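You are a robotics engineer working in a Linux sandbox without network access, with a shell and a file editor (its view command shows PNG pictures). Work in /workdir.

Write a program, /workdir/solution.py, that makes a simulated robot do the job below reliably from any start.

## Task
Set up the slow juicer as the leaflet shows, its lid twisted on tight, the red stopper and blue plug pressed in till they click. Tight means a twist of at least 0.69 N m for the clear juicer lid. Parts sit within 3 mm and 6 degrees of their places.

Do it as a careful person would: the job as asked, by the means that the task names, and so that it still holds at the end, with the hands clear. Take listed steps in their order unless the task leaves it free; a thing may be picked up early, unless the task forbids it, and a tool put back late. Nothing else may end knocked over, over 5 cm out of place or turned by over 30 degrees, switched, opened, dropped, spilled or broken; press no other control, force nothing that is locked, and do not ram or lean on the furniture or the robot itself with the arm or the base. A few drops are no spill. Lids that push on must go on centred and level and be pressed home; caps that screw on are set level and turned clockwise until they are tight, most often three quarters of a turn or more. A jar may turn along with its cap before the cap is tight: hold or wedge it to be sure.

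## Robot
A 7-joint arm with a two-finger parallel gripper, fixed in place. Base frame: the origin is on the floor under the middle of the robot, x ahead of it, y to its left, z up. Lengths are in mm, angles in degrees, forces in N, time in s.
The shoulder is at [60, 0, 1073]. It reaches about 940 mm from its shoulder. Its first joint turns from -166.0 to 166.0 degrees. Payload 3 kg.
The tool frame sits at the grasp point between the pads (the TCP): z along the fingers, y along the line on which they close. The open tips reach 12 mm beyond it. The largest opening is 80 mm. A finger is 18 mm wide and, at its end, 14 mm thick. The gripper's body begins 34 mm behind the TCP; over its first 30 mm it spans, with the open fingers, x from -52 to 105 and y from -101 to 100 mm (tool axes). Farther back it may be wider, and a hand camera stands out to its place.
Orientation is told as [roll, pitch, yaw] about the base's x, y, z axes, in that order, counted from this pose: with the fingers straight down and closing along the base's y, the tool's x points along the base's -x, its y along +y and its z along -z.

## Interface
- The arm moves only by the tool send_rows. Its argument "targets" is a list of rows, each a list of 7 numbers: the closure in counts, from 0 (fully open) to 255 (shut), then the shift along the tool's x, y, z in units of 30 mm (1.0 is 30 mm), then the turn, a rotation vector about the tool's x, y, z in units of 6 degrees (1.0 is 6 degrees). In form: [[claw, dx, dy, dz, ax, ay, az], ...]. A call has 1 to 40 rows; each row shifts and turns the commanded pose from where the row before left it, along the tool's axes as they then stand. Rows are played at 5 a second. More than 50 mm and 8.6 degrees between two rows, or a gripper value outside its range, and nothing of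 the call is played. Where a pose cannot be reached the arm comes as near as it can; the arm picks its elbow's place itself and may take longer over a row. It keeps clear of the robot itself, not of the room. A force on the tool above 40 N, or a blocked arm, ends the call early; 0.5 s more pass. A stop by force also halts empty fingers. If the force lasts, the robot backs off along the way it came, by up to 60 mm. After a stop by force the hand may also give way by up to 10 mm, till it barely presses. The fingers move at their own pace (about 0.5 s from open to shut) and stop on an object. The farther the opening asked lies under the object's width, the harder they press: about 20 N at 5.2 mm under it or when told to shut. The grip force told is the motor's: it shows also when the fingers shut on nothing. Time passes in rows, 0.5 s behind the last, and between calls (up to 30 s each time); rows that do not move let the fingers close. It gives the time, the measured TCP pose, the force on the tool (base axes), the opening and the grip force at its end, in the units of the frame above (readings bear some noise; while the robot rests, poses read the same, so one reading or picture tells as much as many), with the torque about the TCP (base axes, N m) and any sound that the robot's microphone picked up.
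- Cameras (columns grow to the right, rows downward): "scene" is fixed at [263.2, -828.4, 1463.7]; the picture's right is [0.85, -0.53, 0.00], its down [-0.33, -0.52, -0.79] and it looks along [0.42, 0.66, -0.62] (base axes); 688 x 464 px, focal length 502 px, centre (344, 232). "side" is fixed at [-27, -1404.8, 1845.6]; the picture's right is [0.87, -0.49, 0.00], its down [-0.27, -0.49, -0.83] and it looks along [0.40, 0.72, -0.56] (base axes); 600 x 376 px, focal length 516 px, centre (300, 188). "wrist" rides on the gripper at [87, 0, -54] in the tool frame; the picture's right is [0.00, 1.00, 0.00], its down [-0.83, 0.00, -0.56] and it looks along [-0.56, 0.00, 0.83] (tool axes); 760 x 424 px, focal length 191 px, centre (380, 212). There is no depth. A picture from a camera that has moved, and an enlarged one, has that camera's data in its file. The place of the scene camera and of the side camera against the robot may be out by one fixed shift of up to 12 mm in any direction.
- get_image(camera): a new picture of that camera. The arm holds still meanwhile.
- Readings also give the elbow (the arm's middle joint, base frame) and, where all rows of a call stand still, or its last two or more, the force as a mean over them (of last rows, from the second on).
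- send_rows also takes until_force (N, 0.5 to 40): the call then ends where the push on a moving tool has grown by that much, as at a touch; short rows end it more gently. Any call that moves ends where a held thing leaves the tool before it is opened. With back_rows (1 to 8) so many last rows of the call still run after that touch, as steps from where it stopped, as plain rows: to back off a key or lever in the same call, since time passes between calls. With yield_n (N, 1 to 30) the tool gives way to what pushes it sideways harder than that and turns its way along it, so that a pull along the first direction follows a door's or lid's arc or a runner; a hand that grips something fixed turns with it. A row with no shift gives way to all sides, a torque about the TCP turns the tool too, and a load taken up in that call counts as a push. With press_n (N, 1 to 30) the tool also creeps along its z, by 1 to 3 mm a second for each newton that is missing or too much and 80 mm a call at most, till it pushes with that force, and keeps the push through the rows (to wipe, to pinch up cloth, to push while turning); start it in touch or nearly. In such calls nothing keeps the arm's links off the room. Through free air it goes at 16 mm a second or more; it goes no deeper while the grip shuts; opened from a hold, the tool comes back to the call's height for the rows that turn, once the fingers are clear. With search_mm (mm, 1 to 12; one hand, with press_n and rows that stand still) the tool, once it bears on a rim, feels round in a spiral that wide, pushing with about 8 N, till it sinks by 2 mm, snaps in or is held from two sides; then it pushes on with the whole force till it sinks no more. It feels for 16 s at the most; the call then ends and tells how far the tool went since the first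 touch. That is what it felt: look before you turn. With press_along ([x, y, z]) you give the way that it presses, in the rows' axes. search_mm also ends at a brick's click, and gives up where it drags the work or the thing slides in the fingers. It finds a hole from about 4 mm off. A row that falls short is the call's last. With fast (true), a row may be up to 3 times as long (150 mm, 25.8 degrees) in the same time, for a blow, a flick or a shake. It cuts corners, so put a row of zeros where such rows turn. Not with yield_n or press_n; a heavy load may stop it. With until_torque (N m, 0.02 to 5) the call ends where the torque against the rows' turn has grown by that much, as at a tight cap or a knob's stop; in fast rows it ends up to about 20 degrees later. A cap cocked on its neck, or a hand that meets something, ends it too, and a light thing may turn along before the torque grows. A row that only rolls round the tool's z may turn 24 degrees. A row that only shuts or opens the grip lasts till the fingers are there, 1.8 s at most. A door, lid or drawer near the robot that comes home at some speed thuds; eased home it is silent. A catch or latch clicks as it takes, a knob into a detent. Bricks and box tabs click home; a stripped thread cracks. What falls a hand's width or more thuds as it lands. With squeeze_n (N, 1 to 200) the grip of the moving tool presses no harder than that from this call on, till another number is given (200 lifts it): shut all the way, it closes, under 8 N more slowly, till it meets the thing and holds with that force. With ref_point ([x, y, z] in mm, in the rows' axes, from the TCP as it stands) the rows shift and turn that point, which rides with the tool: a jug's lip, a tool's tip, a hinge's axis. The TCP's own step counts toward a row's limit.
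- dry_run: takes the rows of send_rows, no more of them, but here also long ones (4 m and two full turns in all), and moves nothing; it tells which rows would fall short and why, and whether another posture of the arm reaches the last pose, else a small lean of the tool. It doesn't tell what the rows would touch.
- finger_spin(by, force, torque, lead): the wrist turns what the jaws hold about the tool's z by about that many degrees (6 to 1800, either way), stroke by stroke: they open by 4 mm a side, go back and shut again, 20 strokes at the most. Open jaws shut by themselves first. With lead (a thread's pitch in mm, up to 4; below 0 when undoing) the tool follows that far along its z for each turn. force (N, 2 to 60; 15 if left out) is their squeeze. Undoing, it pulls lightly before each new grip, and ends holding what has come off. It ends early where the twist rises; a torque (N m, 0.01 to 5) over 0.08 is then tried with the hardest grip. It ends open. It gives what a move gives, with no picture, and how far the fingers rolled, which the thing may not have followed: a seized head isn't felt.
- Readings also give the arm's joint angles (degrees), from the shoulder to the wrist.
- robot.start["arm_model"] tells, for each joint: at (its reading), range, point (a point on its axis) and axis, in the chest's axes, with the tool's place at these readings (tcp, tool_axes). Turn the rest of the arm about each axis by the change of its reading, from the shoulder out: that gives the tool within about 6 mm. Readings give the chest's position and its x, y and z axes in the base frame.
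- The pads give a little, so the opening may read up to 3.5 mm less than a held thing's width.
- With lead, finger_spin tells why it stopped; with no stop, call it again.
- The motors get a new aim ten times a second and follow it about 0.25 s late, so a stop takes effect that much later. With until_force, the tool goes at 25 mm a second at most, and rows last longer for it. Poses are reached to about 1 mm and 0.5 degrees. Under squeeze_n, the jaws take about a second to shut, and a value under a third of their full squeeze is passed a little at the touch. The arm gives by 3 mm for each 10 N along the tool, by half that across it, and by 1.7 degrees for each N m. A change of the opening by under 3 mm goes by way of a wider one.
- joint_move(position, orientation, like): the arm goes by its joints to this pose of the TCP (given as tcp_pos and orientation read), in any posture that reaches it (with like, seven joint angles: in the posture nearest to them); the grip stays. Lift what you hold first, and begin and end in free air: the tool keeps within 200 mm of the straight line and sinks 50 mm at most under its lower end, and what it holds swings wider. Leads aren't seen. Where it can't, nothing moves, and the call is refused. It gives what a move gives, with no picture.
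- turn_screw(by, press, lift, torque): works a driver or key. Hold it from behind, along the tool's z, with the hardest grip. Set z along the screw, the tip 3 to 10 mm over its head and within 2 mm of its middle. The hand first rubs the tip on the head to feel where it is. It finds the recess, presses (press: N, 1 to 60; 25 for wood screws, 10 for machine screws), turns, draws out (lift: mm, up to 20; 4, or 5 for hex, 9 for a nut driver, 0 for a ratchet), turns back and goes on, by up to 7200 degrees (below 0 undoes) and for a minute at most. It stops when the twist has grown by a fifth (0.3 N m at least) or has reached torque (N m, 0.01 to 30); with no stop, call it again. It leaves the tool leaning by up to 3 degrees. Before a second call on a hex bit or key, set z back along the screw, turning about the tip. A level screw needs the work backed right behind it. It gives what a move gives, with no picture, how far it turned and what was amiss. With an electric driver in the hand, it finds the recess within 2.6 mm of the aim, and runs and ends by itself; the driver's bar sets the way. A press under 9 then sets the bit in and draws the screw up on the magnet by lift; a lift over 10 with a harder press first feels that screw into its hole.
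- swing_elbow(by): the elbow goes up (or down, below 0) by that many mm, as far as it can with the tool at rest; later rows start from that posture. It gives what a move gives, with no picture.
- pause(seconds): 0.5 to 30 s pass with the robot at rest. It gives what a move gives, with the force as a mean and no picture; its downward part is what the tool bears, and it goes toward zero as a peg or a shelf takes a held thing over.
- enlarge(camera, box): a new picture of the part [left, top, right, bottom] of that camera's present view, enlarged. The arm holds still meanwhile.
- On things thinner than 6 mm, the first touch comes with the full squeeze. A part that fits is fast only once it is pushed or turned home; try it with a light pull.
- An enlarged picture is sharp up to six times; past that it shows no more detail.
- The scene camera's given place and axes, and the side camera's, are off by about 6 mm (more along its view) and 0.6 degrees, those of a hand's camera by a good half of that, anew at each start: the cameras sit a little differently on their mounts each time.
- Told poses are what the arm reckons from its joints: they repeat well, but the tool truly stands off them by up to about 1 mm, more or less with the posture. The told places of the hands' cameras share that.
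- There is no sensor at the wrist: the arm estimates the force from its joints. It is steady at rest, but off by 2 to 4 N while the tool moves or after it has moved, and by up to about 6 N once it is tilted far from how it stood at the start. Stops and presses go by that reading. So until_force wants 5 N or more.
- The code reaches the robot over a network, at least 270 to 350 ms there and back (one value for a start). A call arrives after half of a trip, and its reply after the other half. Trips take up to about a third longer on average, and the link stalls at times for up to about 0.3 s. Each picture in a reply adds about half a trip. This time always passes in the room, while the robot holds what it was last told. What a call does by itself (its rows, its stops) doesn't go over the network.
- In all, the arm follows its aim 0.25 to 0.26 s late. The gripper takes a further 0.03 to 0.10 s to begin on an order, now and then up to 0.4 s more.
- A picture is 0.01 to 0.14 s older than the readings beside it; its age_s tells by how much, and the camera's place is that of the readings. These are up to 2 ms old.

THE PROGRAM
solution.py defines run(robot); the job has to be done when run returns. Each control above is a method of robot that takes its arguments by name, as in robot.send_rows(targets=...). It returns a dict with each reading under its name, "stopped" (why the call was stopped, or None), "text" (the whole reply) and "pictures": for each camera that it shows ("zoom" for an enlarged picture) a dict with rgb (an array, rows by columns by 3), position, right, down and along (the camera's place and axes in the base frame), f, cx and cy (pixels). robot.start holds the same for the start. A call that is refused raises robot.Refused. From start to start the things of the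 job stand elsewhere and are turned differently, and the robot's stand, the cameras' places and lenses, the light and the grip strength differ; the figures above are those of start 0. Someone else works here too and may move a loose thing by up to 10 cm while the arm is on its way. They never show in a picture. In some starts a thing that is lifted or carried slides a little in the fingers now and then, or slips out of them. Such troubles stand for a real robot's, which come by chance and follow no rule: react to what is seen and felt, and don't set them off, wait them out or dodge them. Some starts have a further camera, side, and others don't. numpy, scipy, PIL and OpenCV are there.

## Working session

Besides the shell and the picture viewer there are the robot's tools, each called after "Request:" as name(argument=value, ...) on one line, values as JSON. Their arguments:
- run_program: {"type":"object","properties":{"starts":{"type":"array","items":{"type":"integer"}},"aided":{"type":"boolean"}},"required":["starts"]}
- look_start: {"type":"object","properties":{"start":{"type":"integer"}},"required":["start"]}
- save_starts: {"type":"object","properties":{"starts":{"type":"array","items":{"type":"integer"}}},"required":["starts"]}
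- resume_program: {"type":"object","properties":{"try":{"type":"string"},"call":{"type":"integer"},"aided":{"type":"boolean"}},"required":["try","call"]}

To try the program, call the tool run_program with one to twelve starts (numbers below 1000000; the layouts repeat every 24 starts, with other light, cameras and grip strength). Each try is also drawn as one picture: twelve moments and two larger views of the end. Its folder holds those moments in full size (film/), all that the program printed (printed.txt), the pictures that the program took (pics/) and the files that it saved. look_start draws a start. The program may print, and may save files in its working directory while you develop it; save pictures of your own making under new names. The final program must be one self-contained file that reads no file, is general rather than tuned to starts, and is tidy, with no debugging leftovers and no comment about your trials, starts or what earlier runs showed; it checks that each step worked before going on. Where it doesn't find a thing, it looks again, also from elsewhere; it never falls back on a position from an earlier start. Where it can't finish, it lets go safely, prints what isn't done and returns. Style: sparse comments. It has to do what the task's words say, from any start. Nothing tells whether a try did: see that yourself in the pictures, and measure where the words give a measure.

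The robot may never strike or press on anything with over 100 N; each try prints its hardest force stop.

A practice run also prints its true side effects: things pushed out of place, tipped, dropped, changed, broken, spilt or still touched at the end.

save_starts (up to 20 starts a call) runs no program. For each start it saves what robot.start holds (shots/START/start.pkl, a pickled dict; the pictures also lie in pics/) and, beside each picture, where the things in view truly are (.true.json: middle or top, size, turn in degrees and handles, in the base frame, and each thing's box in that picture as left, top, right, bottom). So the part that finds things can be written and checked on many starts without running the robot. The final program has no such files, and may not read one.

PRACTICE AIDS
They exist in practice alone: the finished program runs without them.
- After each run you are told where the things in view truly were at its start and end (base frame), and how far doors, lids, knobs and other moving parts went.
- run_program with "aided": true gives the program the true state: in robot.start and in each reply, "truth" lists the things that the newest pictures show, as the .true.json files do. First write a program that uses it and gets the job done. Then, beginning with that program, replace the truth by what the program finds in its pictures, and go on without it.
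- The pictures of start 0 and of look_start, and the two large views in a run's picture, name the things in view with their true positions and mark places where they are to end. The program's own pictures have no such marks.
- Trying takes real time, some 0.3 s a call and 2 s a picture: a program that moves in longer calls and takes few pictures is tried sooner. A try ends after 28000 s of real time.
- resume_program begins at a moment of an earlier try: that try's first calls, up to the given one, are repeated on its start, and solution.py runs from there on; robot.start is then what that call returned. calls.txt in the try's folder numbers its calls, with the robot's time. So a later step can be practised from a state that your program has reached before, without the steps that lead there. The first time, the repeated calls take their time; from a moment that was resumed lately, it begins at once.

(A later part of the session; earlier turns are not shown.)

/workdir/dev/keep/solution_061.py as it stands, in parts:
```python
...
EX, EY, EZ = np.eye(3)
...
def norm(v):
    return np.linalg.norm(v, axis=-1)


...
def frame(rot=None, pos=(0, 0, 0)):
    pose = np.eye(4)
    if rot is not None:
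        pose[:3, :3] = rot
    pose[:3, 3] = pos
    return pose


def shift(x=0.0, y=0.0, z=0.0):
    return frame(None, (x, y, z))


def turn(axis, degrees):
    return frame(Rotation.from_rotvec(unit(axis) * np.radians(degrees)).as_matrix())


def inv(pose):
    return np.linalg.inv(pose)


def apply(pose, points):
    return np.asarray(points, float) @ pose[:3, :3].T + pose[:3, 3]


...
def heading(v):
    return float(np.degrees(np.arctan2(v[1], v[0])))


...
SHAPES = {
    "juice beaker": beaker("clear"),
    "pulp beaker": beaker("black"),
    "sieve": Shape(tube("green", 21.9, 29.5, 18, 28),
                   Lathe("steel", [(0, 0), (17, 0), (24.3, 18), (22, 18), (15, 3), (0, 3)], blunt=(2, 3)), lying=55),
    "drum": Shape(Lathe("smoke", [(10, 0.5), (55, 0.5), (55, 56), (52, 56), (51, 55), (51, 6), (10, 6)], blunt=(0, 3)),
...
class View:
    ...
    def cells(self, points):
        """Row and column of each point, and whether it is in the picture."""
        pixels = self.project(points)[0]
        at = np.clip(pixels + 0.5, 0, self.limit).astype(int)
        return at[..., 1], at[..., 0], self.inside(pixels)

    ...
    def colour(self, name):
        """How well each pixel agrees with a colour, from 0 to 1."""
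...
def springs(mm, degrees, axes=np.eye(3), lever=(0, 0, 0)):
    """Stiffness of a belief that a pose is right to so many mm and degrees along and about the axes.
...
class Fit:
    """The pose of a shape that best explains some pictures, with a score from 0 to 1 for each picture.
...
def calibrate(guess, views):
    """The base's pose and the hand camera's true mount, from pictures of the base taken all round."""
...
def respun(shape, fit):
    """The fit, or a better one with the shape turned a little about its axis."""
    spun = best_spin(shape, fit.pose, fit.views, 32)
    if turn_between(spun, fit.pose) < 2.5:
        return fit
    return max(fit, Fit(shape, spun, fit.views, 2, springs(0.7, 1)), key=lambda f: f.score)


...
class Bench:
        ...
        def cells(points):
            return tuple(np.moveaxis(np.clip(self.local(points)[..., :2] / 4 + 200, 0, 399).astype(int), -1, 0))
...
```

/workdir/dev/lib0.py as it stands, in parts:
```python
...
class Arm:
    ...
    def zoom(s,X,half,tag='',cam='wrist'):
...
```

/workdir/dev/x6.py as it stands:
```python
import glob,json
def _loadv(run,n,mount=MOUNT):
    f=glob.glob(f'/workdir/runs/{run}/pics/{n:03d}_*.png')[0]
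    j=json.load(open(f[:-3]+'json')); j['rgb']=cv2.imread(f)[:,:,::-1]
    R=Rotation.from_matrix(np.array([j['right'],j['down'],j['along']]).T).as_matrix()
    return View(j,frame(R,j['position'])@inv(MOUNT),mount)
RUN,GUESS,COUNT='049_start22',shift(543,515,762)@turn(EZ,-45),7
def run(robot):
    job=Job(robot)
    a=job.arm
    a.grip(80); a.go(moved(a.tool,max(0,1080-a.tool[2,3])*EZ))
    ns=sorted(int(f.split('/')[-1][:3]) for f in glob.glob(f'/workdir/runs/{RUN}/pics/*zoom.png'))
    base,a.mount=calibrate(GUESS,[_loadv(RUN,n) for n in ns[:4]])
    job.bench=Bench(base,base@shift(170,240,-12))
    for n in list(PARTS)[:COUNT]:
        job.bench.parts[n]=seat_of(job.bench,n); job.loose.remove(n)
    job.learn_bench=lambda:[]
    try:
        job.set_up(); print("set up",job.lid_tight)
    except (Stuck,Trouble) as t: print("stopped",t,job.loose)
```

Request:
run_program(starts=[133,134,135,136,137,138,139,144,145,146,147,148])

```text
start 133: the program ran to its end; ended at 714 s after 331 calls; force stops 0; side effects: none; picture: runs/061_start133/film.png
truly, at the start (base frame, mm): clear juice beaker middle [456.0, 303.0, 791.0], turned -104.0 degrees; black pulp beaker middle [537.0, 200.0, 791.0], turned 125.0 degrees; green froth sieve middle [720.0, 93.0, 776.0], turned -97.0 degrees; clear juicing drum middle [530.0, 704.0, 788.0], turned 98.0 degrees; yellow shaft seal middle [376.0, 363.0, 768.0], turned -136.0 degrees; white wiper frame middle [263.0, 615.0, 794.0], turned 51.0 degrees; gold strainer basket middle [410.0, 453.0, 800.0], turned -144.0 degrees; brown auger middle [639.0, 207.0, 805.0], turned -45.0 degrees; red hopper middle [937.0, 37.0, 771.0], turned 20.0 degrees; black pusher middle [803.0, -25.0, 801.0], turned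 -162.0 degrees; orange cleaning brush middle [585.0, 246.0, 818.0], turned -45.0 degrees; clear juicer lid middle [863.0, 195.0, 810.0], turned -70.0 degrees; red spout stopper middle [522.0, 348.0, 774.0], turned -132.0 degrees; blue pulp plug middle [311.0, 465.0, 774.0], turned -150.0 degrees; juicer motor base middle [649.0, 409.0, 820.0], turned -45.0 degrees; beige prep board middle [607.0, 366.0, 767.0], turned -45.0 degrees
truly, at the end (base frame, mm): clear juice beaker middle [578.0, 481.0, 799.0], turned 56.0 degrees; black pulp beaker middle [721.0, 337.0, 799.0], turned -105.0 degrees; green froth sieve middle [579.0, 481.0, 824.0], turned -131.0 degrees; clear juicing drum middle [648.0, 410.0, 870.0], turned -48.0 degrees; yellow shaft seal middle [649.0, 409.0, 854.0], turned -157.0 degrees; white wiper frame middle [649.0, 411.0, 880.0], turned -50.0 degrees; gold strainer basket middle [649.0, 410.0, 886.0], turned 44.0 degrees; brown auger middle [649.0, 409.0, 903.0], turned 13.0 degrees; red hopper middle [649.0, 409.0, 991.0], turned 18.0 degrees; black pusher middle [649.0, 410.0, 989.0], turned 86.0 degrees; orange cleaning brush middle [659.0, 322.0, 826.0], turned -96.0 degrees; clear juicer lid middle [649.0, 409.0, 936.0], turned -41.0 degrees; red spout stopper middle [590.0, 475.0, 888.0], turned -15.0 degrees; blue pulp plug middle [706.0, 346.0, 888.0], turned -145.0 degrees; juicer motor base middle [649.0, 409.0, 820.0], turned -45.0 degrees; beige prep board middle [607.0, 366.0, 767.0], turned -45.0 degrees
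The juicer is set up.

start 134: the program ran to its end; ended at 627 s after 305 calls; force stops 0; side effects: none; picture: runs/061_start134/film.png
truly, at the start (base frame, mm): clear juice beaker middle [366.0, 506.0, 791.0], turned 4.0 degrees; black pulp beaker middle [669.0, 91.0, 791.0], turned -88.0 degrees; green froth sieve middle [593.0, 2.0, 776.0], turned 138.0 degrees; clear juicing drum middle [517.0, 597.0, 786.0], turned -139.0 degrees; yellow shaft seal middle [487.0, 107.0, 768.0], turned -43.0 degrees; white wiper frame middle [210.0, 544.0, 794.0], turned 82.0 degrees; gold strainer basket middle [315.0, 397.0, 800.0], turned -45.0 degrees; brown auger middle [704.0, -69.0, 805.0], turned 38.0 degrees; red hopper middle [859.0, 0.0, 778.0], turned 121.0 degrees; black pusher middle [759.0, -151.0, 789.0], turned 67.0 degrees; orange cleaning brush middle [515.0, 175.0, 818.0], turned -45.0 degrees; clear juicer lid middle [761.0, 198.0, 810.0], turned -45.0 degrees; red spout stopper middle [453.0, 139.0, 774.0], turned 68.0 degrees; blue pulp plug middle [401.0, 322.0, 774.0], turned -103.0 degrees; juicer motor base middle [578.0, 338.0, 820.0], turned -45.0 degrees; beige prep board middle [536.0, 296.0, 767.0], turned -45.0 degrees
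truly, at the end (base frame, mm): clear juice beaker middle [507.0, 410.0, 799.0], turned 84.0 degrees; black pulp beaker middle [651.0, 266.0, 799.0], turned -88.0 degrees; green froth sieve middle [507.0, 410.0, 824.0], turned -122.0 degrees; clear juicing drum middle [577.0, 339.0, 870.0], turned -47.0 degrees; yellow shaft seal middle [578.0, 338.0, 854.0], turned 36.0 degrees; white wiper frame middle [578.0, 338.0, 880.0], turned -47.0 degrees; gold strainer basket middle [578.0, 339.0, 886.0], turned -108.0 degrees; brown auger middle [579.0, 338.0, 903.0], turned -114.0 degrees; red hopper middle [579.0, 338.0, 991.0], turned -66.0 degrees; black pusher middle [579.0, 339.0, 989.0], turned -21.0 degrees; orange cleaning brush middle [588.0, 251.0, 826.0], turned -65.0 degrees; clear juicer lid middle [578.0, 339.0, 936.0], turned 93.0 degrees; red spout stopper middle [519.0, 403.0, 888.0], turned -164.0 degrees; blue pulp plug middle [636.0, 275.0, 889.0], turned 13.0 degrees; juicer motor base middle [579.0, 338.0, 820.0], turned -45.0 degrees; beige prep board middle [536.0, 296.0, 767.0], turned -45.0 degrees
The juicer is set up.

start 135: the program ran to its end; ended at 812 s after 362 calls; force stops 0; side effects: none; picture: runs/061_start135/film.png
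truly, at the start (base frame, mm): clear juice beaker middle [378.0, 362.0, 791.0], turned -16.0 degrees; black pulp beaker middle [534.0, 103.0, 786.0], turned -47.0 degrees; green froth sieve middle [409.0, 264.0, 776.0], turned -61.0 degrees; clear juicing drum middle [420.0, 668.0, 790.0], turned 166.0 degrees; yellow shaft seal middle [472.0, 342.0, 768.0], turned 177.0 degrees; white wiper frame middle [179.0, 620.0, 792.0], turned 37.0 degrees; gold strainer basket middle [315.0, 467.0, 800.0], turned -45.0 degrees; brown auger middle [494.0, 184.0, 805.0], turned 116.0 degrees; red hopper middle [851.0, 56.0, 778.0], turned 125.0 degrees; black pusher middle [820.0, -38.0, 775.0], turned -131.0 degrees; orange cleaning brush middle [515.0, 246.0, 818.0], turned -45.0 degrees; clear juicer lid middle [761.0, 269.0, 810.0], turned -45.0 degrees; red spout stopper middle [725.0, 182.0, 774.0], turned 135.0 degrees; blue pulp plug middle [577.0, 559.0, 774.0], turned -78.0 degrees
truly, at the end (base frame, mm): clear juice beaker middle [507.0, 481.0, 799.0], turned 3.0 degrees; black pulp beaker middle [651.0, 337.0, 799.0], turned -47.0 degrees; green froth sieve middle [507.0, 481.0, 824.0], turned 39.0 degrees; clear juicing drum middle [578.0, 410.0, 870.0], turned -45.0 degrees; yellow shaft seal middle [579.0, 409.0, 854.0], turned -2.0 degrees; white wiper frame middle [578.0, 410.0, 880.0], turned -45.0 degrees; gold strainer basket middle [579.0, 410.0, 886.0], turned 137.0 degrees; brown auger middle [579.0, 409.0, 903.0], turned -44.0 degrees; red hopper middle [578.0, 410.0, 991.0], turned 137.0 degrees; black pusher middle [579.0, 410.0, 989.0], turned -135.0 degrees; orange cleaning brush middle [589.0, 321.0, 827.0], turned -57.0 degrees; clear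 juicer lid middle [578.0, 409.0, 936.0], turned -114.0 degrees; red spout stopper middle [516.0, 472.0, 888.0], turned -144.0 degrees; blue pulp plug middle [639.0, 349.0, 888.0], turned -169.0 degrees; juicer motor base middle [578.0, 409.0, 820.0], turned -45.0 degrees; beige prep board middle [536.0, 366.0, 767.0], turned -45.0 degrees
The juicer is set up.

start 136: the program ran to its end; ended at 651 s after 303 calls; force stops 0; side effects: none; picture: runs/061_start136/film.png
truly, at the start (base frame, mm): clear juice beaker middle [471.0, 625.0, 786.0], turned -150.0 degrees; black pulp beaker middle [532.0, 200.0, 791.0], turned -45.0 degrees; green froth sieve middle [441.0, 250.0, 776.0], turned 120.0 degrees; clear juicing drum middle [287.0, 818.0, 787.0], turned 138.0 degrees; yellow shaft seal middle [71.0, 543.0, 768.0], turned 95.0 degrees; white wiper frame middle [141.0, 738.0, 794.0], turned -123.0 degrees; gold strainer basket middle [171.0, 499.0, 800.0], turned -132.0 degrees; brown auger middle [286.0, 435.0, 805.0], turned -80.0 degrees; red hopper middle [645.0, 238.0, 783.0], turned -33.0 degrees; black pusher middle [593.0, 114.0, 801.0], turned 6.0 degrees; orange cleaning brush middle [338.0, 352.0, 818.0], turned -45.0 degrees; clear juicer lid middle [584.0, 375.0, 810.0], turned -45.0 degrees; red spout stopper middle [256.0, 321.0, 762.0], turned -162.0 degrees; blue pulp plug middle [304.0, 660.0, 774.0], turned -81.0 degrees
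truly, at the end (base frame, mm): clear juice beaker middle [330.0, 587.0, 799.0], turned 91.0 degrees; black pulp beaker middle [474.0, 443.0, 799.0], turned -56.0 degrees; green froth sieve middle [330.0, 586.0, 824.0], turned -130.0 degrees; clear juicing drum middle [401.0, 515.0, 870.0], turned -45.0 degrees; yellow shaft seal middle [402.0, 515.0, 854.0], turned -174.0 degrees; white wiper frame middle [402.0, 514.0, 880.0], turned -45.0 degrees; gold strainer basket middle [402.0, 514.0, 886.0], turned -134.0 degrees; brown auger middle [402.0, 515.0, 903.0], turned -37.0 degrees; red hopper middle [401.0, 515.0, 991.0], turned 144.0 degrees; black pusher middle [402.0, 515.0, 989.0], turned 24.0 degrees; orange cleaning brush middle [412.0, 428.0, 826.0], turned -85.0 degrees; clear juicer lid middle [401.0, 515.0, 936.0], turned 122.0 degrees; red spout stopper middle [339.0, 577.0, 888.0], turned -102.0 degrees; blue pulp plug middle [462.0, 454.0, 889.0], turned -102.0 degrees; juicer motor base middle [402.0, 515.0, 820.0], turned -45.0 degrees; beige prep board middle [359.0, 472.0, 767.0], turned -45.0 degrees
The juicer is set up.

start 137: the program ran to its end; ended at 855 s after 347 calls; force stops 0; side effects: none; picture: runs/061_start137/film.png
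truly, at the start (base frame, mm): clear juice beaker middle [370.0, 371.0, 791.0], turned 172.0 degrees; black pulp beaker middle [709.0, 94.0, 791.0], turned -45.0 degrees; green froth sieve middle [606.0, 117.0, 776.0], turned -119.0 degrees; clear juicing drum middle [373.0, 707.0, 790.0], turned 145.0 degrees; yellow shaft seal middle [528.0, 630.0, 763.0], turned 12.0 degrees; white wiper frame middle [207.0, 582.0, 794.0], turned -159.0 degrees; gold strainer basket middle [271.0, 442.0, 800.0], turned 30.0 degrees; brown auger middle [568.0, 207.0, 805.0], turned -45.0 degrees; red hopper middle [914.0, 122.0, 778.0], turned 76.0 degrees; black pusher middle [759.0, -39.0, 789.0], turned -45.0 degrees; orange cleaning brush middle [515.0, 246.0, 818.0], turned -45.0 degrees; clear juicer lid middle [761.0, 269.0, 810.0], turned -45.0 degrees; red spout stopper middle [548.0, 284.0, 774.0], turned -127.0 degrees; blue pulp plug middle [366.0, 552.0, 774.0], turned -29.0 degrees
truly, at the end (base frame, mm): clear juice beaker middle [507.0, 481.0, 799.0], turned -88.0 degrees; black pulp beaker middle [650.0, 337.0, 799.0], turned -65.0 degrees; green froth sieve middle [506.0, 480.0, 824.0], turned 2.0 degrees; clear juicing drum middle [577.0, 410.0, 870.0], turned -46.0 degrees; yellow shaft seal middle [578.0, 409.0, 854.0], turned 18.0 degrees; white wiper frame middle [579.0, 410.0, 880.0], turned 136.0 degrees; gold strainer basket middle [579.0, 409.0, 886.0], turned -49.0 degrees; brown auger middle [579.0, 409.0, 903.0], turned 21.0 degrees; red hopper middle [578.0, 410.0, 991.0], turned 91.0 degrees; black pusher middle [579.0, 410.0, 989.0], turned -146.0 degrees; orange cleaning brush middle [588.0, 322.0, 826.0], turned -95.0 degrees; clear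 juicer lid middle [578.0, 409.0, 936.0], turned 135.0 degrees; red spout stopper middle [517.0, 473.0, 888.0], turned -68.0 degrees; blue pulp plug middle [638.0, 348.0, 888.0], turned -81.0 degrees; juicer motor base middle [578.0, 409.0, 820.0], turned -45.0 degrees; beige prep board middle [536.0, 366.0, 767.0], turned -45.0 degrees
The juicer is set up.

start 138: the program ran to its end; ended at 778 s after 325 calls; force stops 0; side effects: none; picture: runs/061_start138/film.png
truly, at the start (base frame, mm): clear juice beaker middle [361.0, 374.0, 791.0], turned 12.0 degrees; black pulp beaker middle [752.0, 194.0, 791.0], turned -46.0 degrees; green froth sieve middle [661.0, 83.0, 776.0], turned 5.0 degrees; clear juicing drum middle [440.0, 708.0, 790.0], turned -23.0 degrees; yellow shaft seal middle [481.0, 257.0, 768.0], turned -110.0 degrees; white wiper frame middle [219.0, 542.0, 794.0], turned 53.0 degrees; gold strainer basket middle [395.0, 525.0, 800.0], turned -116.0 degrees; brown auger middle [590.0, 165.0, 805.0], turned 88.0 degrees; red hopper middle [913.0, 136.0, 781.0], turned -97.0 degrees; black pusher middle [796.0, -47.0, 774.0], turned 41.0 degrees; orange cleaning brush middle [550.0, 281.0, 818.0], turned -45.0 degrees; clear juicer lid middle [796.0, 304.0, 810.0], turned -45.0 degrees; red spout stopper middle [434.0, 317.0, 774.0], turned -19.0 degrees; blue pulp plug middle [643.0, 606.0, 762.0], turned -52.0 degrees
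truly, at the end (base frame, mm): clear juice beaker middle [542.0, 516.0, 799.0], turned 166.0 degrees; black pulp beaker middle [686.0, 372.0, 799.0], turned -46.0 degrees; green froth sieve middle [543.0, 516.0, 824.0], turned -164.0 degrees; clear juicing drum middle [613.0, 445.0, 870.0], turned -47.0 degrees; white wiper frame middle [613.0, 444.0, 880.0], turned -45.0 degrees; gold strainer basket middle [613.0, 444.0, 886.0], turned -57.0 degrees; brown auger middle [614.0, 444.0, 903.0], turned 133.0 degrees; red hopper middle [613.0, 444.0, 991.0], turned -127.0 degrees; black pusher middle [612.0, 444.0, 989.0], turned 174.0 degrees; orange cleaning brush middle [624.0, 357.0, 826.0], turned -65.0 degrees; clear juicer lid middle [613.0, 444.0, 936.0], turned 173.0 degrees; red spout stopper middle [553.0, 508.0, 888.0], turned 60.0 degrees; blue pulp plug middle [672.0, 382.0, 889.0], turned -56.0 degrees; juicer motor base middle [614.0, 444.0, 820.0], turned -45.0 degrees; beige prep board middle [571.0, 402.0, 767.0], turned -45.0 degrees
The juicer is set up.

start 139: the program ran to its end; ended at 728 s after 332 calls; force stops 0; side effects: none; picture: runs/061_start139/film.png
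truly, at the start (base frame, mm): clear juice beaker middle [75.0, 478.0, 791.0], turned -22.0 degrees; black pulp beaker middle [602.0, 110.0, 779.0], turned -161.0 degrees; green froth sieve middle [402.0, 286.0, 776.0], turned -30.0 degrees; clear juicing drum middle [12.0, 795.0, 790.0], turned -32.0 degrees; yellow shaft seal middle [208.0, 300.0, 763.0], turned -62.0 degrees; white wiper frame middle [-116.0, 677.0, 790.0], turned 38.0 degrees; gold strainer basket middle [110.0, 622.0, 800.0], turned -133.0 degrees; brown auger middle [382.0, 148.0, 805.0], turned -117.0 degrees; red hopper middle [658.0, 255.0, 783.0], turned -98.0 degrees; black pusher middle [483.0, 213.0, 801.0], turned -1.0 degrees; orange cleaning brush middle [267.0, 352.0, 818.0], turned -45.0 degrees; clear juicer lid middle [513.0, 375.0, 810.0], turned -45.0 degrees; red spout stopper middle [383.0, 617.0, 774.0], turned 135.0 degrees; blue pulp plug middle [267.0, 286.0, 774.0], turned -99.0 degrees; juicer motor base middle [331.0, 515.0, 820.0], turned -45.0 degrees; beige prep board middle [288.0, 472.0, 767.0], turned -45.0 degrees
truly, at the end (base frame, mm): clear juice beaker middle [259.0, 588.0, 799.0], turned -2.0 degrees; black pulp beaker middle [403.0, 444.0, 799.0], turned -160.0 degrees; green froth sieve middle [260.0, 588.0, 824.0], turned 60.0 degrees; clear juicing drum middle [330.0, 516.0, 870.0], turned -47.0 degrees; yellow shaft seal middle [331.0, 515.0, 854.0], turned 144.0 degrees; white wiper frame middle [331.0, 515.0, 880.0], turned 135.0 degrees; gold strainer basket middle [331.0, 515.0, 886.0], turned 156.0 degrees; brown auger middle [331.0, 515.0, 903.0], turned -37.0 degrees; red hopper middle [330.0, 515.0, 991.0], turned 80.0 degrees; black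 pusher middle [330.0, 514.0, 989.0], turned 98.0 degrees; orange cleaning brush middle [340.0, 428.0, 826.0], turned -85.0 degrees; clear juicer lid middle [331.0, 515.0, 936.0], turned -46.0 degrees; red spout stopper middle [270.0, 579.0, 888.0], turned 34.0 degrees; blue pulp plug middle [389.0, 453.0, 889.0], turned 71.0 degrees; juicer motor base middle [331.0, 515.0, 820.0], turned -45.0 degrees; beige prep board middle [288.0, 472.0, 767.0], turned -45.0 degrees
The juicer is set up.

start 144: the program ran to its end; ended at 661 s after 311 calls; force stops 0; side effects: none; picture: runs/061_start144/film.png
truly, at the start (base frame, mm): clear juice beaker middle [593.0, 52.0, 791.0], turned -90.0 degrees; black pulp beaker middle [660.0, -509.0, 786.0], turned 139.0 degrees; green froth sieve middle [555.0, -488.0, 776.0], turned 4.0 degrees; clear juicing drum middle [818.0, 229.0, 790.0], turned 156.0 degrees; yellow shaft seal middle [634.0, -36.0, 768.0], turned 158.0 degrees; white wiper frame middle [609.0, 342.0, 794.0], turned -111.0 degrees; gold strainer basket middle [572.0, 180.0, 800.0], turned 136.0 degrees; brown auger middle [589.0, -216.0, 805.0], turned -163.0 degrees; red hopper middle [777.0, -459.0, 783.0], turned -60.0 degrees; black pusher middle [598.0, -371.0, 801.0], turned 12.0 degrees; orange cleaning brush middle [588.0, -140.0, 818.0], turned -90.0 degrees; clear juicer lid middle [751.0, -285.0, 810.0], turned -4.0 degrees; red spout stopper middle [502.0, 41.0, 762.0], turned 159.0 degrees; blue pulp plug middle [552.0, -101.0, 774.0], turned 124.0 degrees
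truly, at the end (base frame, mm): clear juice beaker middle [749.0, 32.0, 799.0], turned 0.0 degrees; black pulp beaker middle [748.0, -171.0, 799.0], turned -100.0 degrees; green froth sieve middle [748.0, 32.0, 824.0], turned -6.0 degrees; clear juicing drum middle [748.0, -68.0, 870.0], turned -92.0 degrees; yellow shaft seal middle [748.0, -70.0, 854.0], turned -86.0 degrees; white wiper frame middle [748.0, -70.0, 880.0], turned 87.0 degrees; gold strainer basket middle [748.0, -70.0, 886.0], turned -45.0 degrees; brown auger middle [748.0, -70.0, 903.0], turned -96.0 degrees; red hopper middle [748.0, -69.0, 991.0], turned 53.0 degrees; black pusher middle [748.0, -69.0, 989.0], turned 98.0 degrees; orange cleaning brush middle [694.0, -138.0, 826.0], turned -110.0 degrees; clear juicer lid middle [748.0, -69.0, 936.0], turned 133.0 degrees; red spout stopper middle [751.0, 19.0, 888.0], turned -133.0 degrees; blue pulp plug middle [745.0, -155.0, 889.0], turned 131.0 degrees; juicer motor base middle [748.0, -70.0, 820.0], turned -90.0 degrees; beige prep board middle [688.0, -70.0, 767.0], turned -90.0 degrees
The juicer is set up.

start 145: the program ran to its end; ended at 713 s after 315 calls; force stops 0; side effects: none; picture: runs/061_start145/film.png
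truly, at the start (base frame, mm): clear juice beaker middle [134.0, 365.0, 787.0], turned -120.0 degrees; black pulp beaker middle [523.0, 165.0, 779.0], turned -134.0 degrees; green froth sieve middle [373.0, 302.0, 776.0], turned 166.0 degrees; clear juicing drum middle [91.0, 863.0, 790.0], turned -64.0 degrees; yellow shaft seal middle [112.0, 474.0, 768.0], turned 102.0 degrees; white wiper frame middle [-144.0, 752.0, 794.0], turned 39.0 degrees; gold strainer basket middle [-4.0, 644.0, 800.0], turned -45.0 degrees; brown auger middle [257.0, 284.0, 805.0], turned 153.0 degrees; red hopper middle [555.0, 299.0, 783.0], turned 172.0 degrees; black pusher middle [395.0, 205.0, 801.0], turned -152.0 degrees; orange cleaning brush middle [197.0, 423.0, 818.0], turned -45.0 degrees; clear juicer lid middle [443.0, 445.0, 810.0], turned -45.0 degrees; red spout stopper middle [383.0, 595.0, 774.0], turned 120.0 degrees; blue pulp plug middle [311.0, 673.0, 774.0], turned -47.0 degrees; juicer motor base middle [260.0, 585.0, 820.0], turned -45.0 degrees; beige prep board middle [218.0, 543.0, 767.0], turned -45.0 degrees
truly, at the end (base frame, mm): clear juice beaker middle [188.0, 658.0, 799.0], turned -52.0 degrees; black pulp beaker middle [333.0, 514.0, 799.0], turned -114.0 degrees; green froth sieve middle [188.0, 658.0, 824.0], turned -114.0 degrees; clear juicing drum middle [260.0, 587.0, 870.0], turned -45.0 degrees; yellow shaft seal middle [261.0, 586.0, 854.0], turned -65.0 degrees; white wiper frame middle [261.0, 586.0, 880.0], turned -43.0 degrees; gold strainer basket middle [262.0, 586.0, 886.0], turned 5.0 degrees; brown auger middle [261.0, 586.0, 903.0], turned -161.0 degrees; red hopper middle [261.0, 587.0, 991.0], turned 135.0 degrees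; black pusher middle [261.0, 587.0, 989.0], turned 9.0 degrees; orange cleaning brush middle [270.0, 499.0, 826.0], turned -85.0 degrees; clear juicer lid middle [260.0, 586.0, 936.0], turned -96.0 degrees; red spout stopper middle [199.0, 649.0, 888.0], turned 69.0 degrees; blue pulp plug middle [320.0, 525.0, 888.0], turned -108.0 degrees; juicer motor base middle [260.0, 586.0, 820.0], turned -45.0 degrees; beige prep board middle [218.0, 543.0, 767.0], turned -45.0 degrees
The juicer is set up.

start 146: the program ran to its end; ended at 707 s after 311 calls; force stops 0; side effects: none; picture: runs/061_start146/film.png
truly, at the start (base frame, mm): clear juice beaker middle [419.0, 279.0, 791.0], turned -19.0 degrees; black pulp beaker middle [786.0, -119.0, 779.0], turned -30.0 degrees; green froth sieve middle [691.0, -76.0, 776.0], turned -7.0 degrees; clear juicing drum middle [472.0, 644.0, 786.0], turned 159.0 degrees; yellow shaft seal middle [174.0, 404.0, 763.0], turned 71.0 degrees; white wiper frame middle [223.0, 572.0, 794.0], turned -75.0 degrees; gold strainer basket middle [334.0, 421.0, 800.0], turned -24.0 degrees; brown auger middle [614.0, -12.0, 805.0], turned -139.0 degrees; red hopper middle [847.0, 91.0, 783.0], turned -45.0 degrees; black pusher middle [895.0, 0.0, 789.0], turned 48.0 degrees; orange cleaning brush middle [515.0, 175.0, 818.0], turned -45.0 degrees; clear juicer lid middle [756.0, 179.0, 810.0], turned -145.0 degrees; red spout stopper middle [753.0, 32.0, 774.0], turned -149.0 degrees; blue pulp plug middle [666.0, 445.0, 762.0], turned 149.0 degrees
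truly, at the end (base frame, mm): clear juice beaker middle [507.0, 410.0, 799.0], turned 51.0 degrees; black pulp beaker middle [651.0, 267.0, 799.0], turned 0.0 degrees; green froth sieve middle [508.0, 410.0, 824.0], turned -106.0 degrees; clear juicing drum middle [577.0, 339.0, 870.0], turned -46.0 degrees; yellow shaft seal middle [578.0, 338.0, 854.0], turned -103.0 degrees; white wiper frame middle [578.0, 338.0, 880.0], turned -41.0 degrees; gold strainer basket middle [578.0, 338.0, 886.0], turned 167.0 degrees; brown auger middle [578.0, 338.0, 903.0], turned -98.0 degrees; red hopper middle [578.0, 339.0, 991.0], turned -74.0 degrees; black pusher middle [578.0, 339.0, 989.0], turned 10.0 degrees; orange cleaning brush middle [589.0, 252.0, 826.0], turned -85.0 degrees; clear juicer lid middle [578.0, 339.0, 936.0], turned 145.0 degrees; red spout stopper middle [517.0, 402.0, 888.0], turned -71.0 degrees; blue pulp plug middle [637.0, 276.0, 888.0], turned 96.0 degrees; juicer motor base middle [578.0, 338.0, 820.0], turned -45.0 degrees; beige prep board middle [536.0, 296.0, 767.0], turned -45.0 degrees
The juicer is set up.

start 147: the program ran to its end; ended at 878 s after 335 calls; force stops 0; side effects: none; picture: runs/061_start147/film.png
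truly, at the start (base frame, mm): clear juice beaker middle [418.0, 491.0, 791.0], turned -45.0 degrees; black pulp beaker middle [677.0, 146.0, 791.0], turned 120.0 degrees; green froth sieve middle [703.0, 283.0, 776.0], turned -170.0 degrees; clear juicing drum middle [469.0, 751.0, 790.0], turned 31.0 degrees; yellow shaft seal middle [361.0, 428.0, 763.0], turned 97.0 degrees; white wiper frame middle [215.0, 747.0, 790.0], turned 176.0 degrees; gold strainer basket middle [317.0, 524.0, 800.0], turned -126.0 degrees; brown auger middle [603.0, 313.0, 805.0], turned -45.0 degrees; red hopper middle [915.0, 229.0, 783.0], turned 124.0 degrees; black pusher middle [500.0, 308.0, 801.0], turned 33.0 degrees; orange cleaning brush middle [550.0, 352.0, 818.0], turned -45.0 degrees; clear juicer lid middle [796.0, 375.0, 810.0], turned -45.0 degrees; red spout stopper middle [595.0, 397.0, 774.0], turned -40.0 degrees; blue pulp plug middle [421.0, 390.0, 774.0], turned -161.0 degrees
truly, at the end (base frame, mm): clear juice beaker middle [543.0, 587.0, 799.0], turned 125.0 degrees; black pulp beaker middle [686.0, 443.0, 799.0], turned 120.0 degrees; green froth sieve middle [543.0, 588.0, 824.0], turned -90.0 degrees; clear juicing drum middle [613.0, 516.0, 870.0], turned -45.0 degrees; yellow shaft seal middle [614.0, 515.0, 854.0], turned -164.0 degrees; white wiper frame middle [614.0, 516.0, 880.0], turned 141.0 degrees; gold strainer basket middle [614.0, 516.0, 886.0], turned 58.0 degrees; brown auger middle [614.0, 515.0, 903.0], turned 10.0 degrees; red hopper middle [614.0, 516.0, 991.0], turned 105.0 degrees; black pusher middle [614.0, 516.0, 989.0], turned -106.0 degrees; orange cleaning brush middle [624.0, 429.0, 826.0], turned -95.0 degrees;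 clear juicer lid middle [613.0, 515.0, 936.0], turned -162.0 degrees; red spout stopper middle [552.0, 578.0, 888.0], turned 23.0 degrees; blue pulp plug middle [674.0, 454.0, 888.0], turned -74.0 degrees; juicer motor base middle [614.0, 515.0, 820.0], turned -45.0 degrees; beige prep board middle [571.0, 472.0, 767.0], turned -45.0 degrees
The juicer is set up.

start 148: the program ran to its end; ended at 683 s after 321 calls; force stops 0; side effects: none; picture: runs/061_start148/film.png
truly, at the start (base frame, mm): clear juice beaker middle [211.0, 356.0, 786.0], turned 54.0 degrees; black pulp beaker middle [779.0, -69.0, 779.0], turned -151.0 degrees; green froth sieve middle [535.0, 70.0, 776.0], turned 100.0 degrees; clear juicing drum middle [316.0, 689.0, 790.0], turned -98.0 degrees; yellow shaft seal middle [396.0, 354.0, 768.0], turned -21.0 degrees; white wiper frame middle [131.0, 538.0, 794.0], turned 114.0 degrees; gold strainer basket middle [296.0, 452.0, 800.0], turned 48.0 degrees; brown auger middle [543.0, 191.0, 805.0], turned 30.0 degrees; red hopper middle [851.0, 96.0, 783.0], turned 105.0 degrees; black pusher middle [704.0, 55.0, 801.0], turned -166.0 degrees; orange cleaning brush middle [479.0, 211.0, 818.0], turned -45.0 degrees; clear juicer lid middle [725.0, 233.0, 810.0], turned -45.0 degrees; red spout stopper middle [293.0, 349.0, 774.0], turned 76.0 degrees; blue pulp plug middle [472.0, 125.0, 774.0], turned 90.0 degrees; beige prep board middle [501.0, 331.0, 767.0], turned -45.0 degrees; juicer motor base middle [543.0, 373.0, 820.0], turned -45.0 degrees
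truly, at the end (base frame, mm): clear juice beaker middle [471.0, 446.0, 799.0], turned 54.0 degrees; black pulp beaker middle [615.0, 302.0, 799.0], turned -151.0 degrees; green froth sieve middle [471.0, 447.0, 824.0], turned 160.0 degrees; clear juicing drum middle [543.0, 374.0, 870.0], turned -43.0 degrees; yellow shaft seal middle [544.0, 374.0, 854.0], turned 61.0 degrees; white wiper frame middle [544.0, 374.0, 880.0], turned 140.0 degrees; gold strainer basket middle [544.0, 374.0, 886.0], turned -128.0 degrees; brown auger middle [543.0, 373.0, 903.0], turned -100.0 degrees; red hopper middle [544.0, 374.0, 991.0], turned 104.0 degrees; black pusher middle [544.0, 373.0, 989.0], turned 74.0 degrees; orange cleaning brush middle [553.0, 287.0, 826.0], turned -65.0 degrees; clear juicer lid middle [543.0, 373.0, 936.0], turned 167.0 degrees; red spout stopper middle [479.0, 433.0, 888.0], turned -101.0 degrees; blue pulp plug middle [606.0, 315.0, 888.0], turned 171.0 degrees; juicer motor base middle [543.0, 374.0, 820.0], turned -45.0 degrees; beige prep board middle [501.0, 331.0, 767.0], turned -45.0 degrees
The juicer is set up.
```

```bash
cd /workdir/dev && cat > t65.py <<'EOF'
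import sys,json,glob,importlib.util,numpy as np,cv2
spec=importlib.util.spec_from_file_location('s','/workdir/dev/keep/solution_061.py'); S=importlib.util.module_from_spec(spec); spec.loader.exec_module(S)
globals().update(vars(S))
exec(open('x6.py').read().split('RUN,GUESS')[0])
W=SHAPES['wiper']
def profile(v,p):
    out=[]
    for z in (12,30,46):
      a=np.arange(0,360,0.5)
      pts=apply(p,np.c_[47*np.cos(np.radians(a)),47*np.sin(np.radians(a)),np.full(len(a),z)])
      r,c,ins=v.cells(pts); red=v.colour('red')[r,c]*ins
      for mid in (90,270):
        m=(abs(a-mid)<20)&(red>0.5)
        out.append(round(float(a[m].mean()-mid),1) if 7<m.sum()/2<13 else None)
    return out
for run,x,y,yaw in eval(sys.argv[1]):
  run='061_start%d'%run
  ns=sorted(int(f.split('/')[-1][:3]) for f in glob.glob(f'/workdir/runs/{run}/pics/*zoom.png'))
  base,mount=calibrate(shift(x,y,762)@turn(EZ,yaw),[_loadv(run,n) for n in ns[:4]])
  print(run,base[:3,3],heading(base[:3,0]))
  for n in ns[len(ns)//2:]:
    v=_loadv(run,n,mount); v.screens=[]
    if norm((v.tool-base)[:2,3])>130: continue
    d=respun(SHAPES['drum'],Fit(SHAPES['drum'],base@shift(z=80),[v],3,springs(1,[.3,.3,3])))
    f=respun(W,Fit(W,base@shift(z=86),[v],3,springs(2,2)))
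    print(n,'tool z',round(v.tool[2,3]-762),'drum',round(d.score,2),round(heading((inv(base)@d.pose)[:3,0]),1),'wiper',round(f.score,2),round(heading((inv(base)@f.pose)[:3,0]),1),profile(v,frame(base[:3,:3],f.pose[:3,3])),flush=True)
EOF
(OMP_NUM_THREADS=1 python3 t65.py "[(146,578,338,-45),(148,543,374,-45)]" > o1.txt 2>&1 &  OMP_NUM_THREADS=1 python3 t65.py "[(147,614,515,-45)]" > o2.txt 2>&1; wait); cat o1.txt o2.txt
```

```text
061_start146 [579.04518288 337.65028557 762.00006462] -44.82383207380586
190 tool z 172 drum 0.36 0.3 wiper 0.08 0.6 [None, None, None, None, None, None]
196 tool z 163 drum 0.31 -24.0 wiper 0.09 -0.5 [None, None, None, None, None, None]
198 tool z 331 drum 0.53 0.5 wiper 0.1 0.4 [None, None, None, None, None, None]
212 tool z 216 drum 0.26 0.2 wiper 0.13 0.2 [None, None, None, None, None, None]
219 tool z 195 drum 0.28 0.0 wiper 0.57 5.3 [None, 5.8, None, 5.5, 5.2, 5.8]
221 tool z 330 drum 0.33 0.3 wiper 0.59 5.2 [5.8, None, 5.5, None, 5.2, 5.5]
234 tool z 240 drum 0.19 -15.1 wiper 0.12 8.0 [None, None, None, None, None, None]
241 tool z 208 drum 0.15 0.2 wiper 0.06 21.7 [None, 14.5, None, None, None, None]
254 tool z 257 drum 0.09 -7.3 wiper 0.05 -0.5 [None, None, None, None, None, None]
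263 tool z 218 drum 0.12 0.1 wiper 0.07 16.7 [None, None, None, None, None, None]
276 tool z 276 drum 0.15 -1.0 wiper 0.06 -0.0 [None, None, None, None, None, None]
283 tool z 257 drum 0.09 -12.1 wiper 0.04 0.0 [None, None, None, None, None, None]
292 tool z 249 drum 0.12 0.2 wiper 0.06 -0.5 [None, None, None, None, None, None]
305 tool z 282 drum 0.08 -1.2 wiper 0.03 5.1 [None, None, None, None, None, None]
311 tool z 296 drum 0.08 -1.3 wiper 0.03 34.0 [None, None, -5.7, None, None, None]
324 tool z 334 drum 0.01 0.1 wiper 0.0 -0.2 [None, None, None, None, None, None]
330 tool z 300 drum 0.01 0.5 wiper 0.0 0.1 [None, None, None, None, None, None]
333 tool z 330 drum 0.17 4.9 wiper 0.05 27.0 [None, None, None, None, None, None]
343 tool z 148 drum 0.07 -1.0 wiper 0.0 0.2 [None, None, None, None, None, None]
347 tool z 80 drum 0.04 4.3 wiper 0.01 31.9 [None, None, None, None, None, None]
351 tool z 112 drum 0.09 -4.2 wiper 0.04 -0.6 [None, None, None, None, None, None]
355 tool z 331 drum 0.15 2.2 wiper 0.06 -4.0 [None, None, None, None, None, None]
061_start148 [542.63805946 372.23948682 762.00001136] -44.87608192865973
183 tool z 167 drum 0.35 -1.2 wiper 0.1 -0.9 [None, None, None, None, None, None]
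189 tool z 160 drum 0.31 -8.0 wiper 0.15 -0.5 [None, None, None, None, None, None]
191 tool z 330 drum 0.52 -1.0 wiper 0.15 0.2 [None, None, None, None, None, None]
196 tool z 156 drum 0.38 -0.0 wiper 0.16 -1.7 [None, None, None, None, None, None]
211 tool z 216 drum 0.29 -1.3 wiper 0.17 -0.2 [None, None, None, None, None, None]
217 tool z 196 drum 0.3 -1.2 wiper 0.6 1.1 [None, 1.0, None, 1.2, None, 1.2]
231 tool z 243 drum 0.19 -0.8 wiper 0.13 8.1 [None, 9.8, None, -2.0, None, None]
238 tool z 204 drum 0.16 -18.1 wiper 0.08 0.1 [None, 9.2, None, None, None, None]
251 tool z 255 drum 0.08 -0.4 wiper 0.09 -0.0 [None, None, None, None, None, None]
261 tool z 222 drum 0.08 -1.1 wiper 0.06 -20.3 [None, None, None, None, None, None]
274 tool z 276 drum 0.17 0.2 wiper 0.06 -0.0 [None, None, None, None, None, None]
281 tool z 254 drum 0.11 -0.7 wiper 0.05 0.0 [None, None, None, None, None, None]
302 tool z 249 drum 0.12 -0.6 wiper 0.07 -0.1 [None, None, None, None, None, None]
315 tool z 280 drum 0.08 1.3 wiper 0.03 5.9 [None, None, None, None, None, None]
321 tool z 296 drum 0.09 2.2 wiper 0.03 34.0 [None, None, None, None, None, None]
334 tool z 334 drum 0.05 1.5 wiper 0.02 28.0 [None, None, None, None, None, None]
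341 tool z 301 drum 0.03 2.0 wiper 0.01 33.7 [None, None, None, None, None, None]
343 tool z 330 drum 0.18 2.0 wiper 0.06 18.1 [None, None, None, None, 14.6, None]
354 tool z 151 drum 0.08 -0.1 wiper 0.0 -0.2 [None, None, None, None, None, None]
358 tool z 81 drum 0.07 3.9 wiper 0.01 25.8 [None, None, None, None, None, None]
361 tool z 113 drum 0.08 0.5 wiper 0.05 -0.3 [None, None, None, None, None, None]
365 tool z 331 drum 0.16 1.1 wiper 0.07 4.1 [None, None, None, None, None, None]
061_start147 [614.08520099 517.85404551 761.99983668] -45.02080591978943
186 tool z 191 drum 0.34 -1.3 wiper 0.06 0.1 [None, None, None, None, None, None]
193 tool z 191 drum 0.36 -1.8 wiper 0.07 -0.2 [None, None, None, None, None, None]
206 tool z 172 drum 0.38 -6.0 wiper 0.07 -1.2 [None, None, None, None, None, None]
211 tool z 162 drum 0.3 -8.0 wiper 0.14 -0.3 [None, None, None, None, None, None]
213 tool z 331 drum 0.52 -2.1 wiper 0.11 0.1 [None, None, None, None, None, None]
219 tool z 152 drum 0.3 -0.0 wiper 0.15 0.4 [None, None, None, None, None, None]
232 tool z 214 drum 0.33 -0.6 wiper 0.13 -0.0 [None, None, None, None, None, None]
238 tool z 190 drum 0.31 -0.1 wiper 0.47 4.3 [3.5, None, 3.5, None, 3.2, None]
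251 tool z 243 drum 0.19 -16.1 wiper 0.11 8.0 [None, None, None, None, None, None]
258 tool z 205 drum 0.17 -15.8 wiper 0.07 24.4 [None, None, None, 4.8, None, None]
271 tool z 258 drum 0.11 -1.7 wiper 0.07 0.0 [None, None, None, 6.0, None, None]
279 tool z 228 drum 0.16 -2.1 wiper 0.09 -1.2 [None, None, None, None, None, None]
291 tool z 274 drum 0.09 0.0 wiper 0.09 -0.1 [None, None, None, None, None, None]
298 tool z 253 drum 0.07 -2.7 wiper 0.08 -1.1 [None, None, None, None, None, None]
312 tool z 251 drum 0.11 -0.9 wiper 0.06 -0.1 [None, None, None, None, None, None]
325 tool z 278 drum 0.09 0.0 wiper 0.03 -3.9 [None, None, None, None, None, None]
331 tool z 285 drum 0.06 0.4 wiper 0.02 -17.5 [None, None, None, None, None, None]
333 tool z 331 drum 0.18 6.0 wiper 0.07 22.0 [None, None, None, None, 15.5, None]
344 tool z 335 drum 0.03 -0.3 wiper 0.01 19.0 [None, None, None, None, None, None]
350 tool z 299 drum 0.03 0.5 wiper 0.01 34.1 [None, None, None, None, -2.0, None]
352 tool z 331 drum 0.17 5.6 wiper 0.07 24.0 [None, None, None, None, None, None]
363 tool z 148 drum 0.07 -0.1 wiper 0.0 -0.0 [None, None, None, None, None, None]
367 tool z 80 drum 0.04 -0.0 wiper 0.01 29.0 [None, None, None, None, None, None]
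370 tool z 112 drum 0.11 -0.5 wiper 0.05 0.2 [None, None, None, None, None, None]
374 tool z 330 drum 0.17 2.8 wiper 0.07 8.0 [None, None, None, None, 8.4, None]
```

```bash
cd /workdir/dev; wc -l *.py | tail -30; grep -n "def " h_job.py; ls -d /workdir/*/ | head -20
```

```text
    27 t44.py
    33 t45.py
    22 t46.py
    30 t47.py
    49 t5.py
    40 t50.py
    52 t51.py
     5 t52.py
    32 t53.py
    38 t6.py
    28 t60.py
    30 t61.py
    21 t62.py
    15 t63.py
    13 t64.py
    26 t65.py
    11 t7.py
     5 t8.py
     8 t9.py
    12 x1.py
    18 x2.py
     5 x3.py
    12 x4.py
    26 x5.py
    20 x6.py
    35 x7.py
    25 x8.py
    45 x9.py
    37 z_debug.py
  5571 total
19:def facing(point, distance, yaw, lean=(0, 0), off=15):
26:def around(shape, pose, margin):
31:def mismatch(shape, a, b):
40:    def __init__(self, robot):
45:    def look(self, points=None):
51:    def look_wide(self):
56:    def travel(self, goal):
63:    def approach(self, goal, slack=2.5):
68:    def overlook(self, x, y=-100, height=330, yaw=0, points=None):
75:    def spot_base(self):
86:    def learn_bench(self):
108:    def survey(self):
119:    def locate(self, name, views, centre=None, half=150, needed=0.55, closer=False):
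154:    def find_all(self, views):
160:    def lose(self, name, spot, clues=()):
164:    def find(self, name):
182:    def doubtful(self, views):
196:    def review(self, name):
208:    def confirm(self, name, views, reach):
231:    def see_in_hand(self, view):
250:    def see_brush_tip(self, view):
256:        def worth(in_hand):
266:    def brush_beside_socket(self):
274:    def see_host(self, name, view):
284:    def fit_near(self, name, seat, views):
296:    def see_seated(self, name, seat, most_mm=3.2, most_degrees=5.5):
323:    def check_grip(self, width):
330:    def take(self, move):
359:    def hover(self, move):
378:    def way_to_park(self, hold):
389:    def insert(self, name, goal, probes):
408:    def wiggle_down(self, end):
420:    def set_in(self, name, goal):
428:    def press_seal(self, seat):
442:    def press_home(self, name):
467:    def release(self, width):
473:    def put(self, move):
494:    def finish(self, name, seat):
506:    def tighten_lid(self):
531:    def recover(self):
543:    def check_beakers(self):
553:    def work_on(self, name):
575:    def set_up(self):
594:def run(robot):
/workdir/dev/
/workdir/pics/
/workdir/runs/
/workdir/shots/
/workdir/start0/
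```

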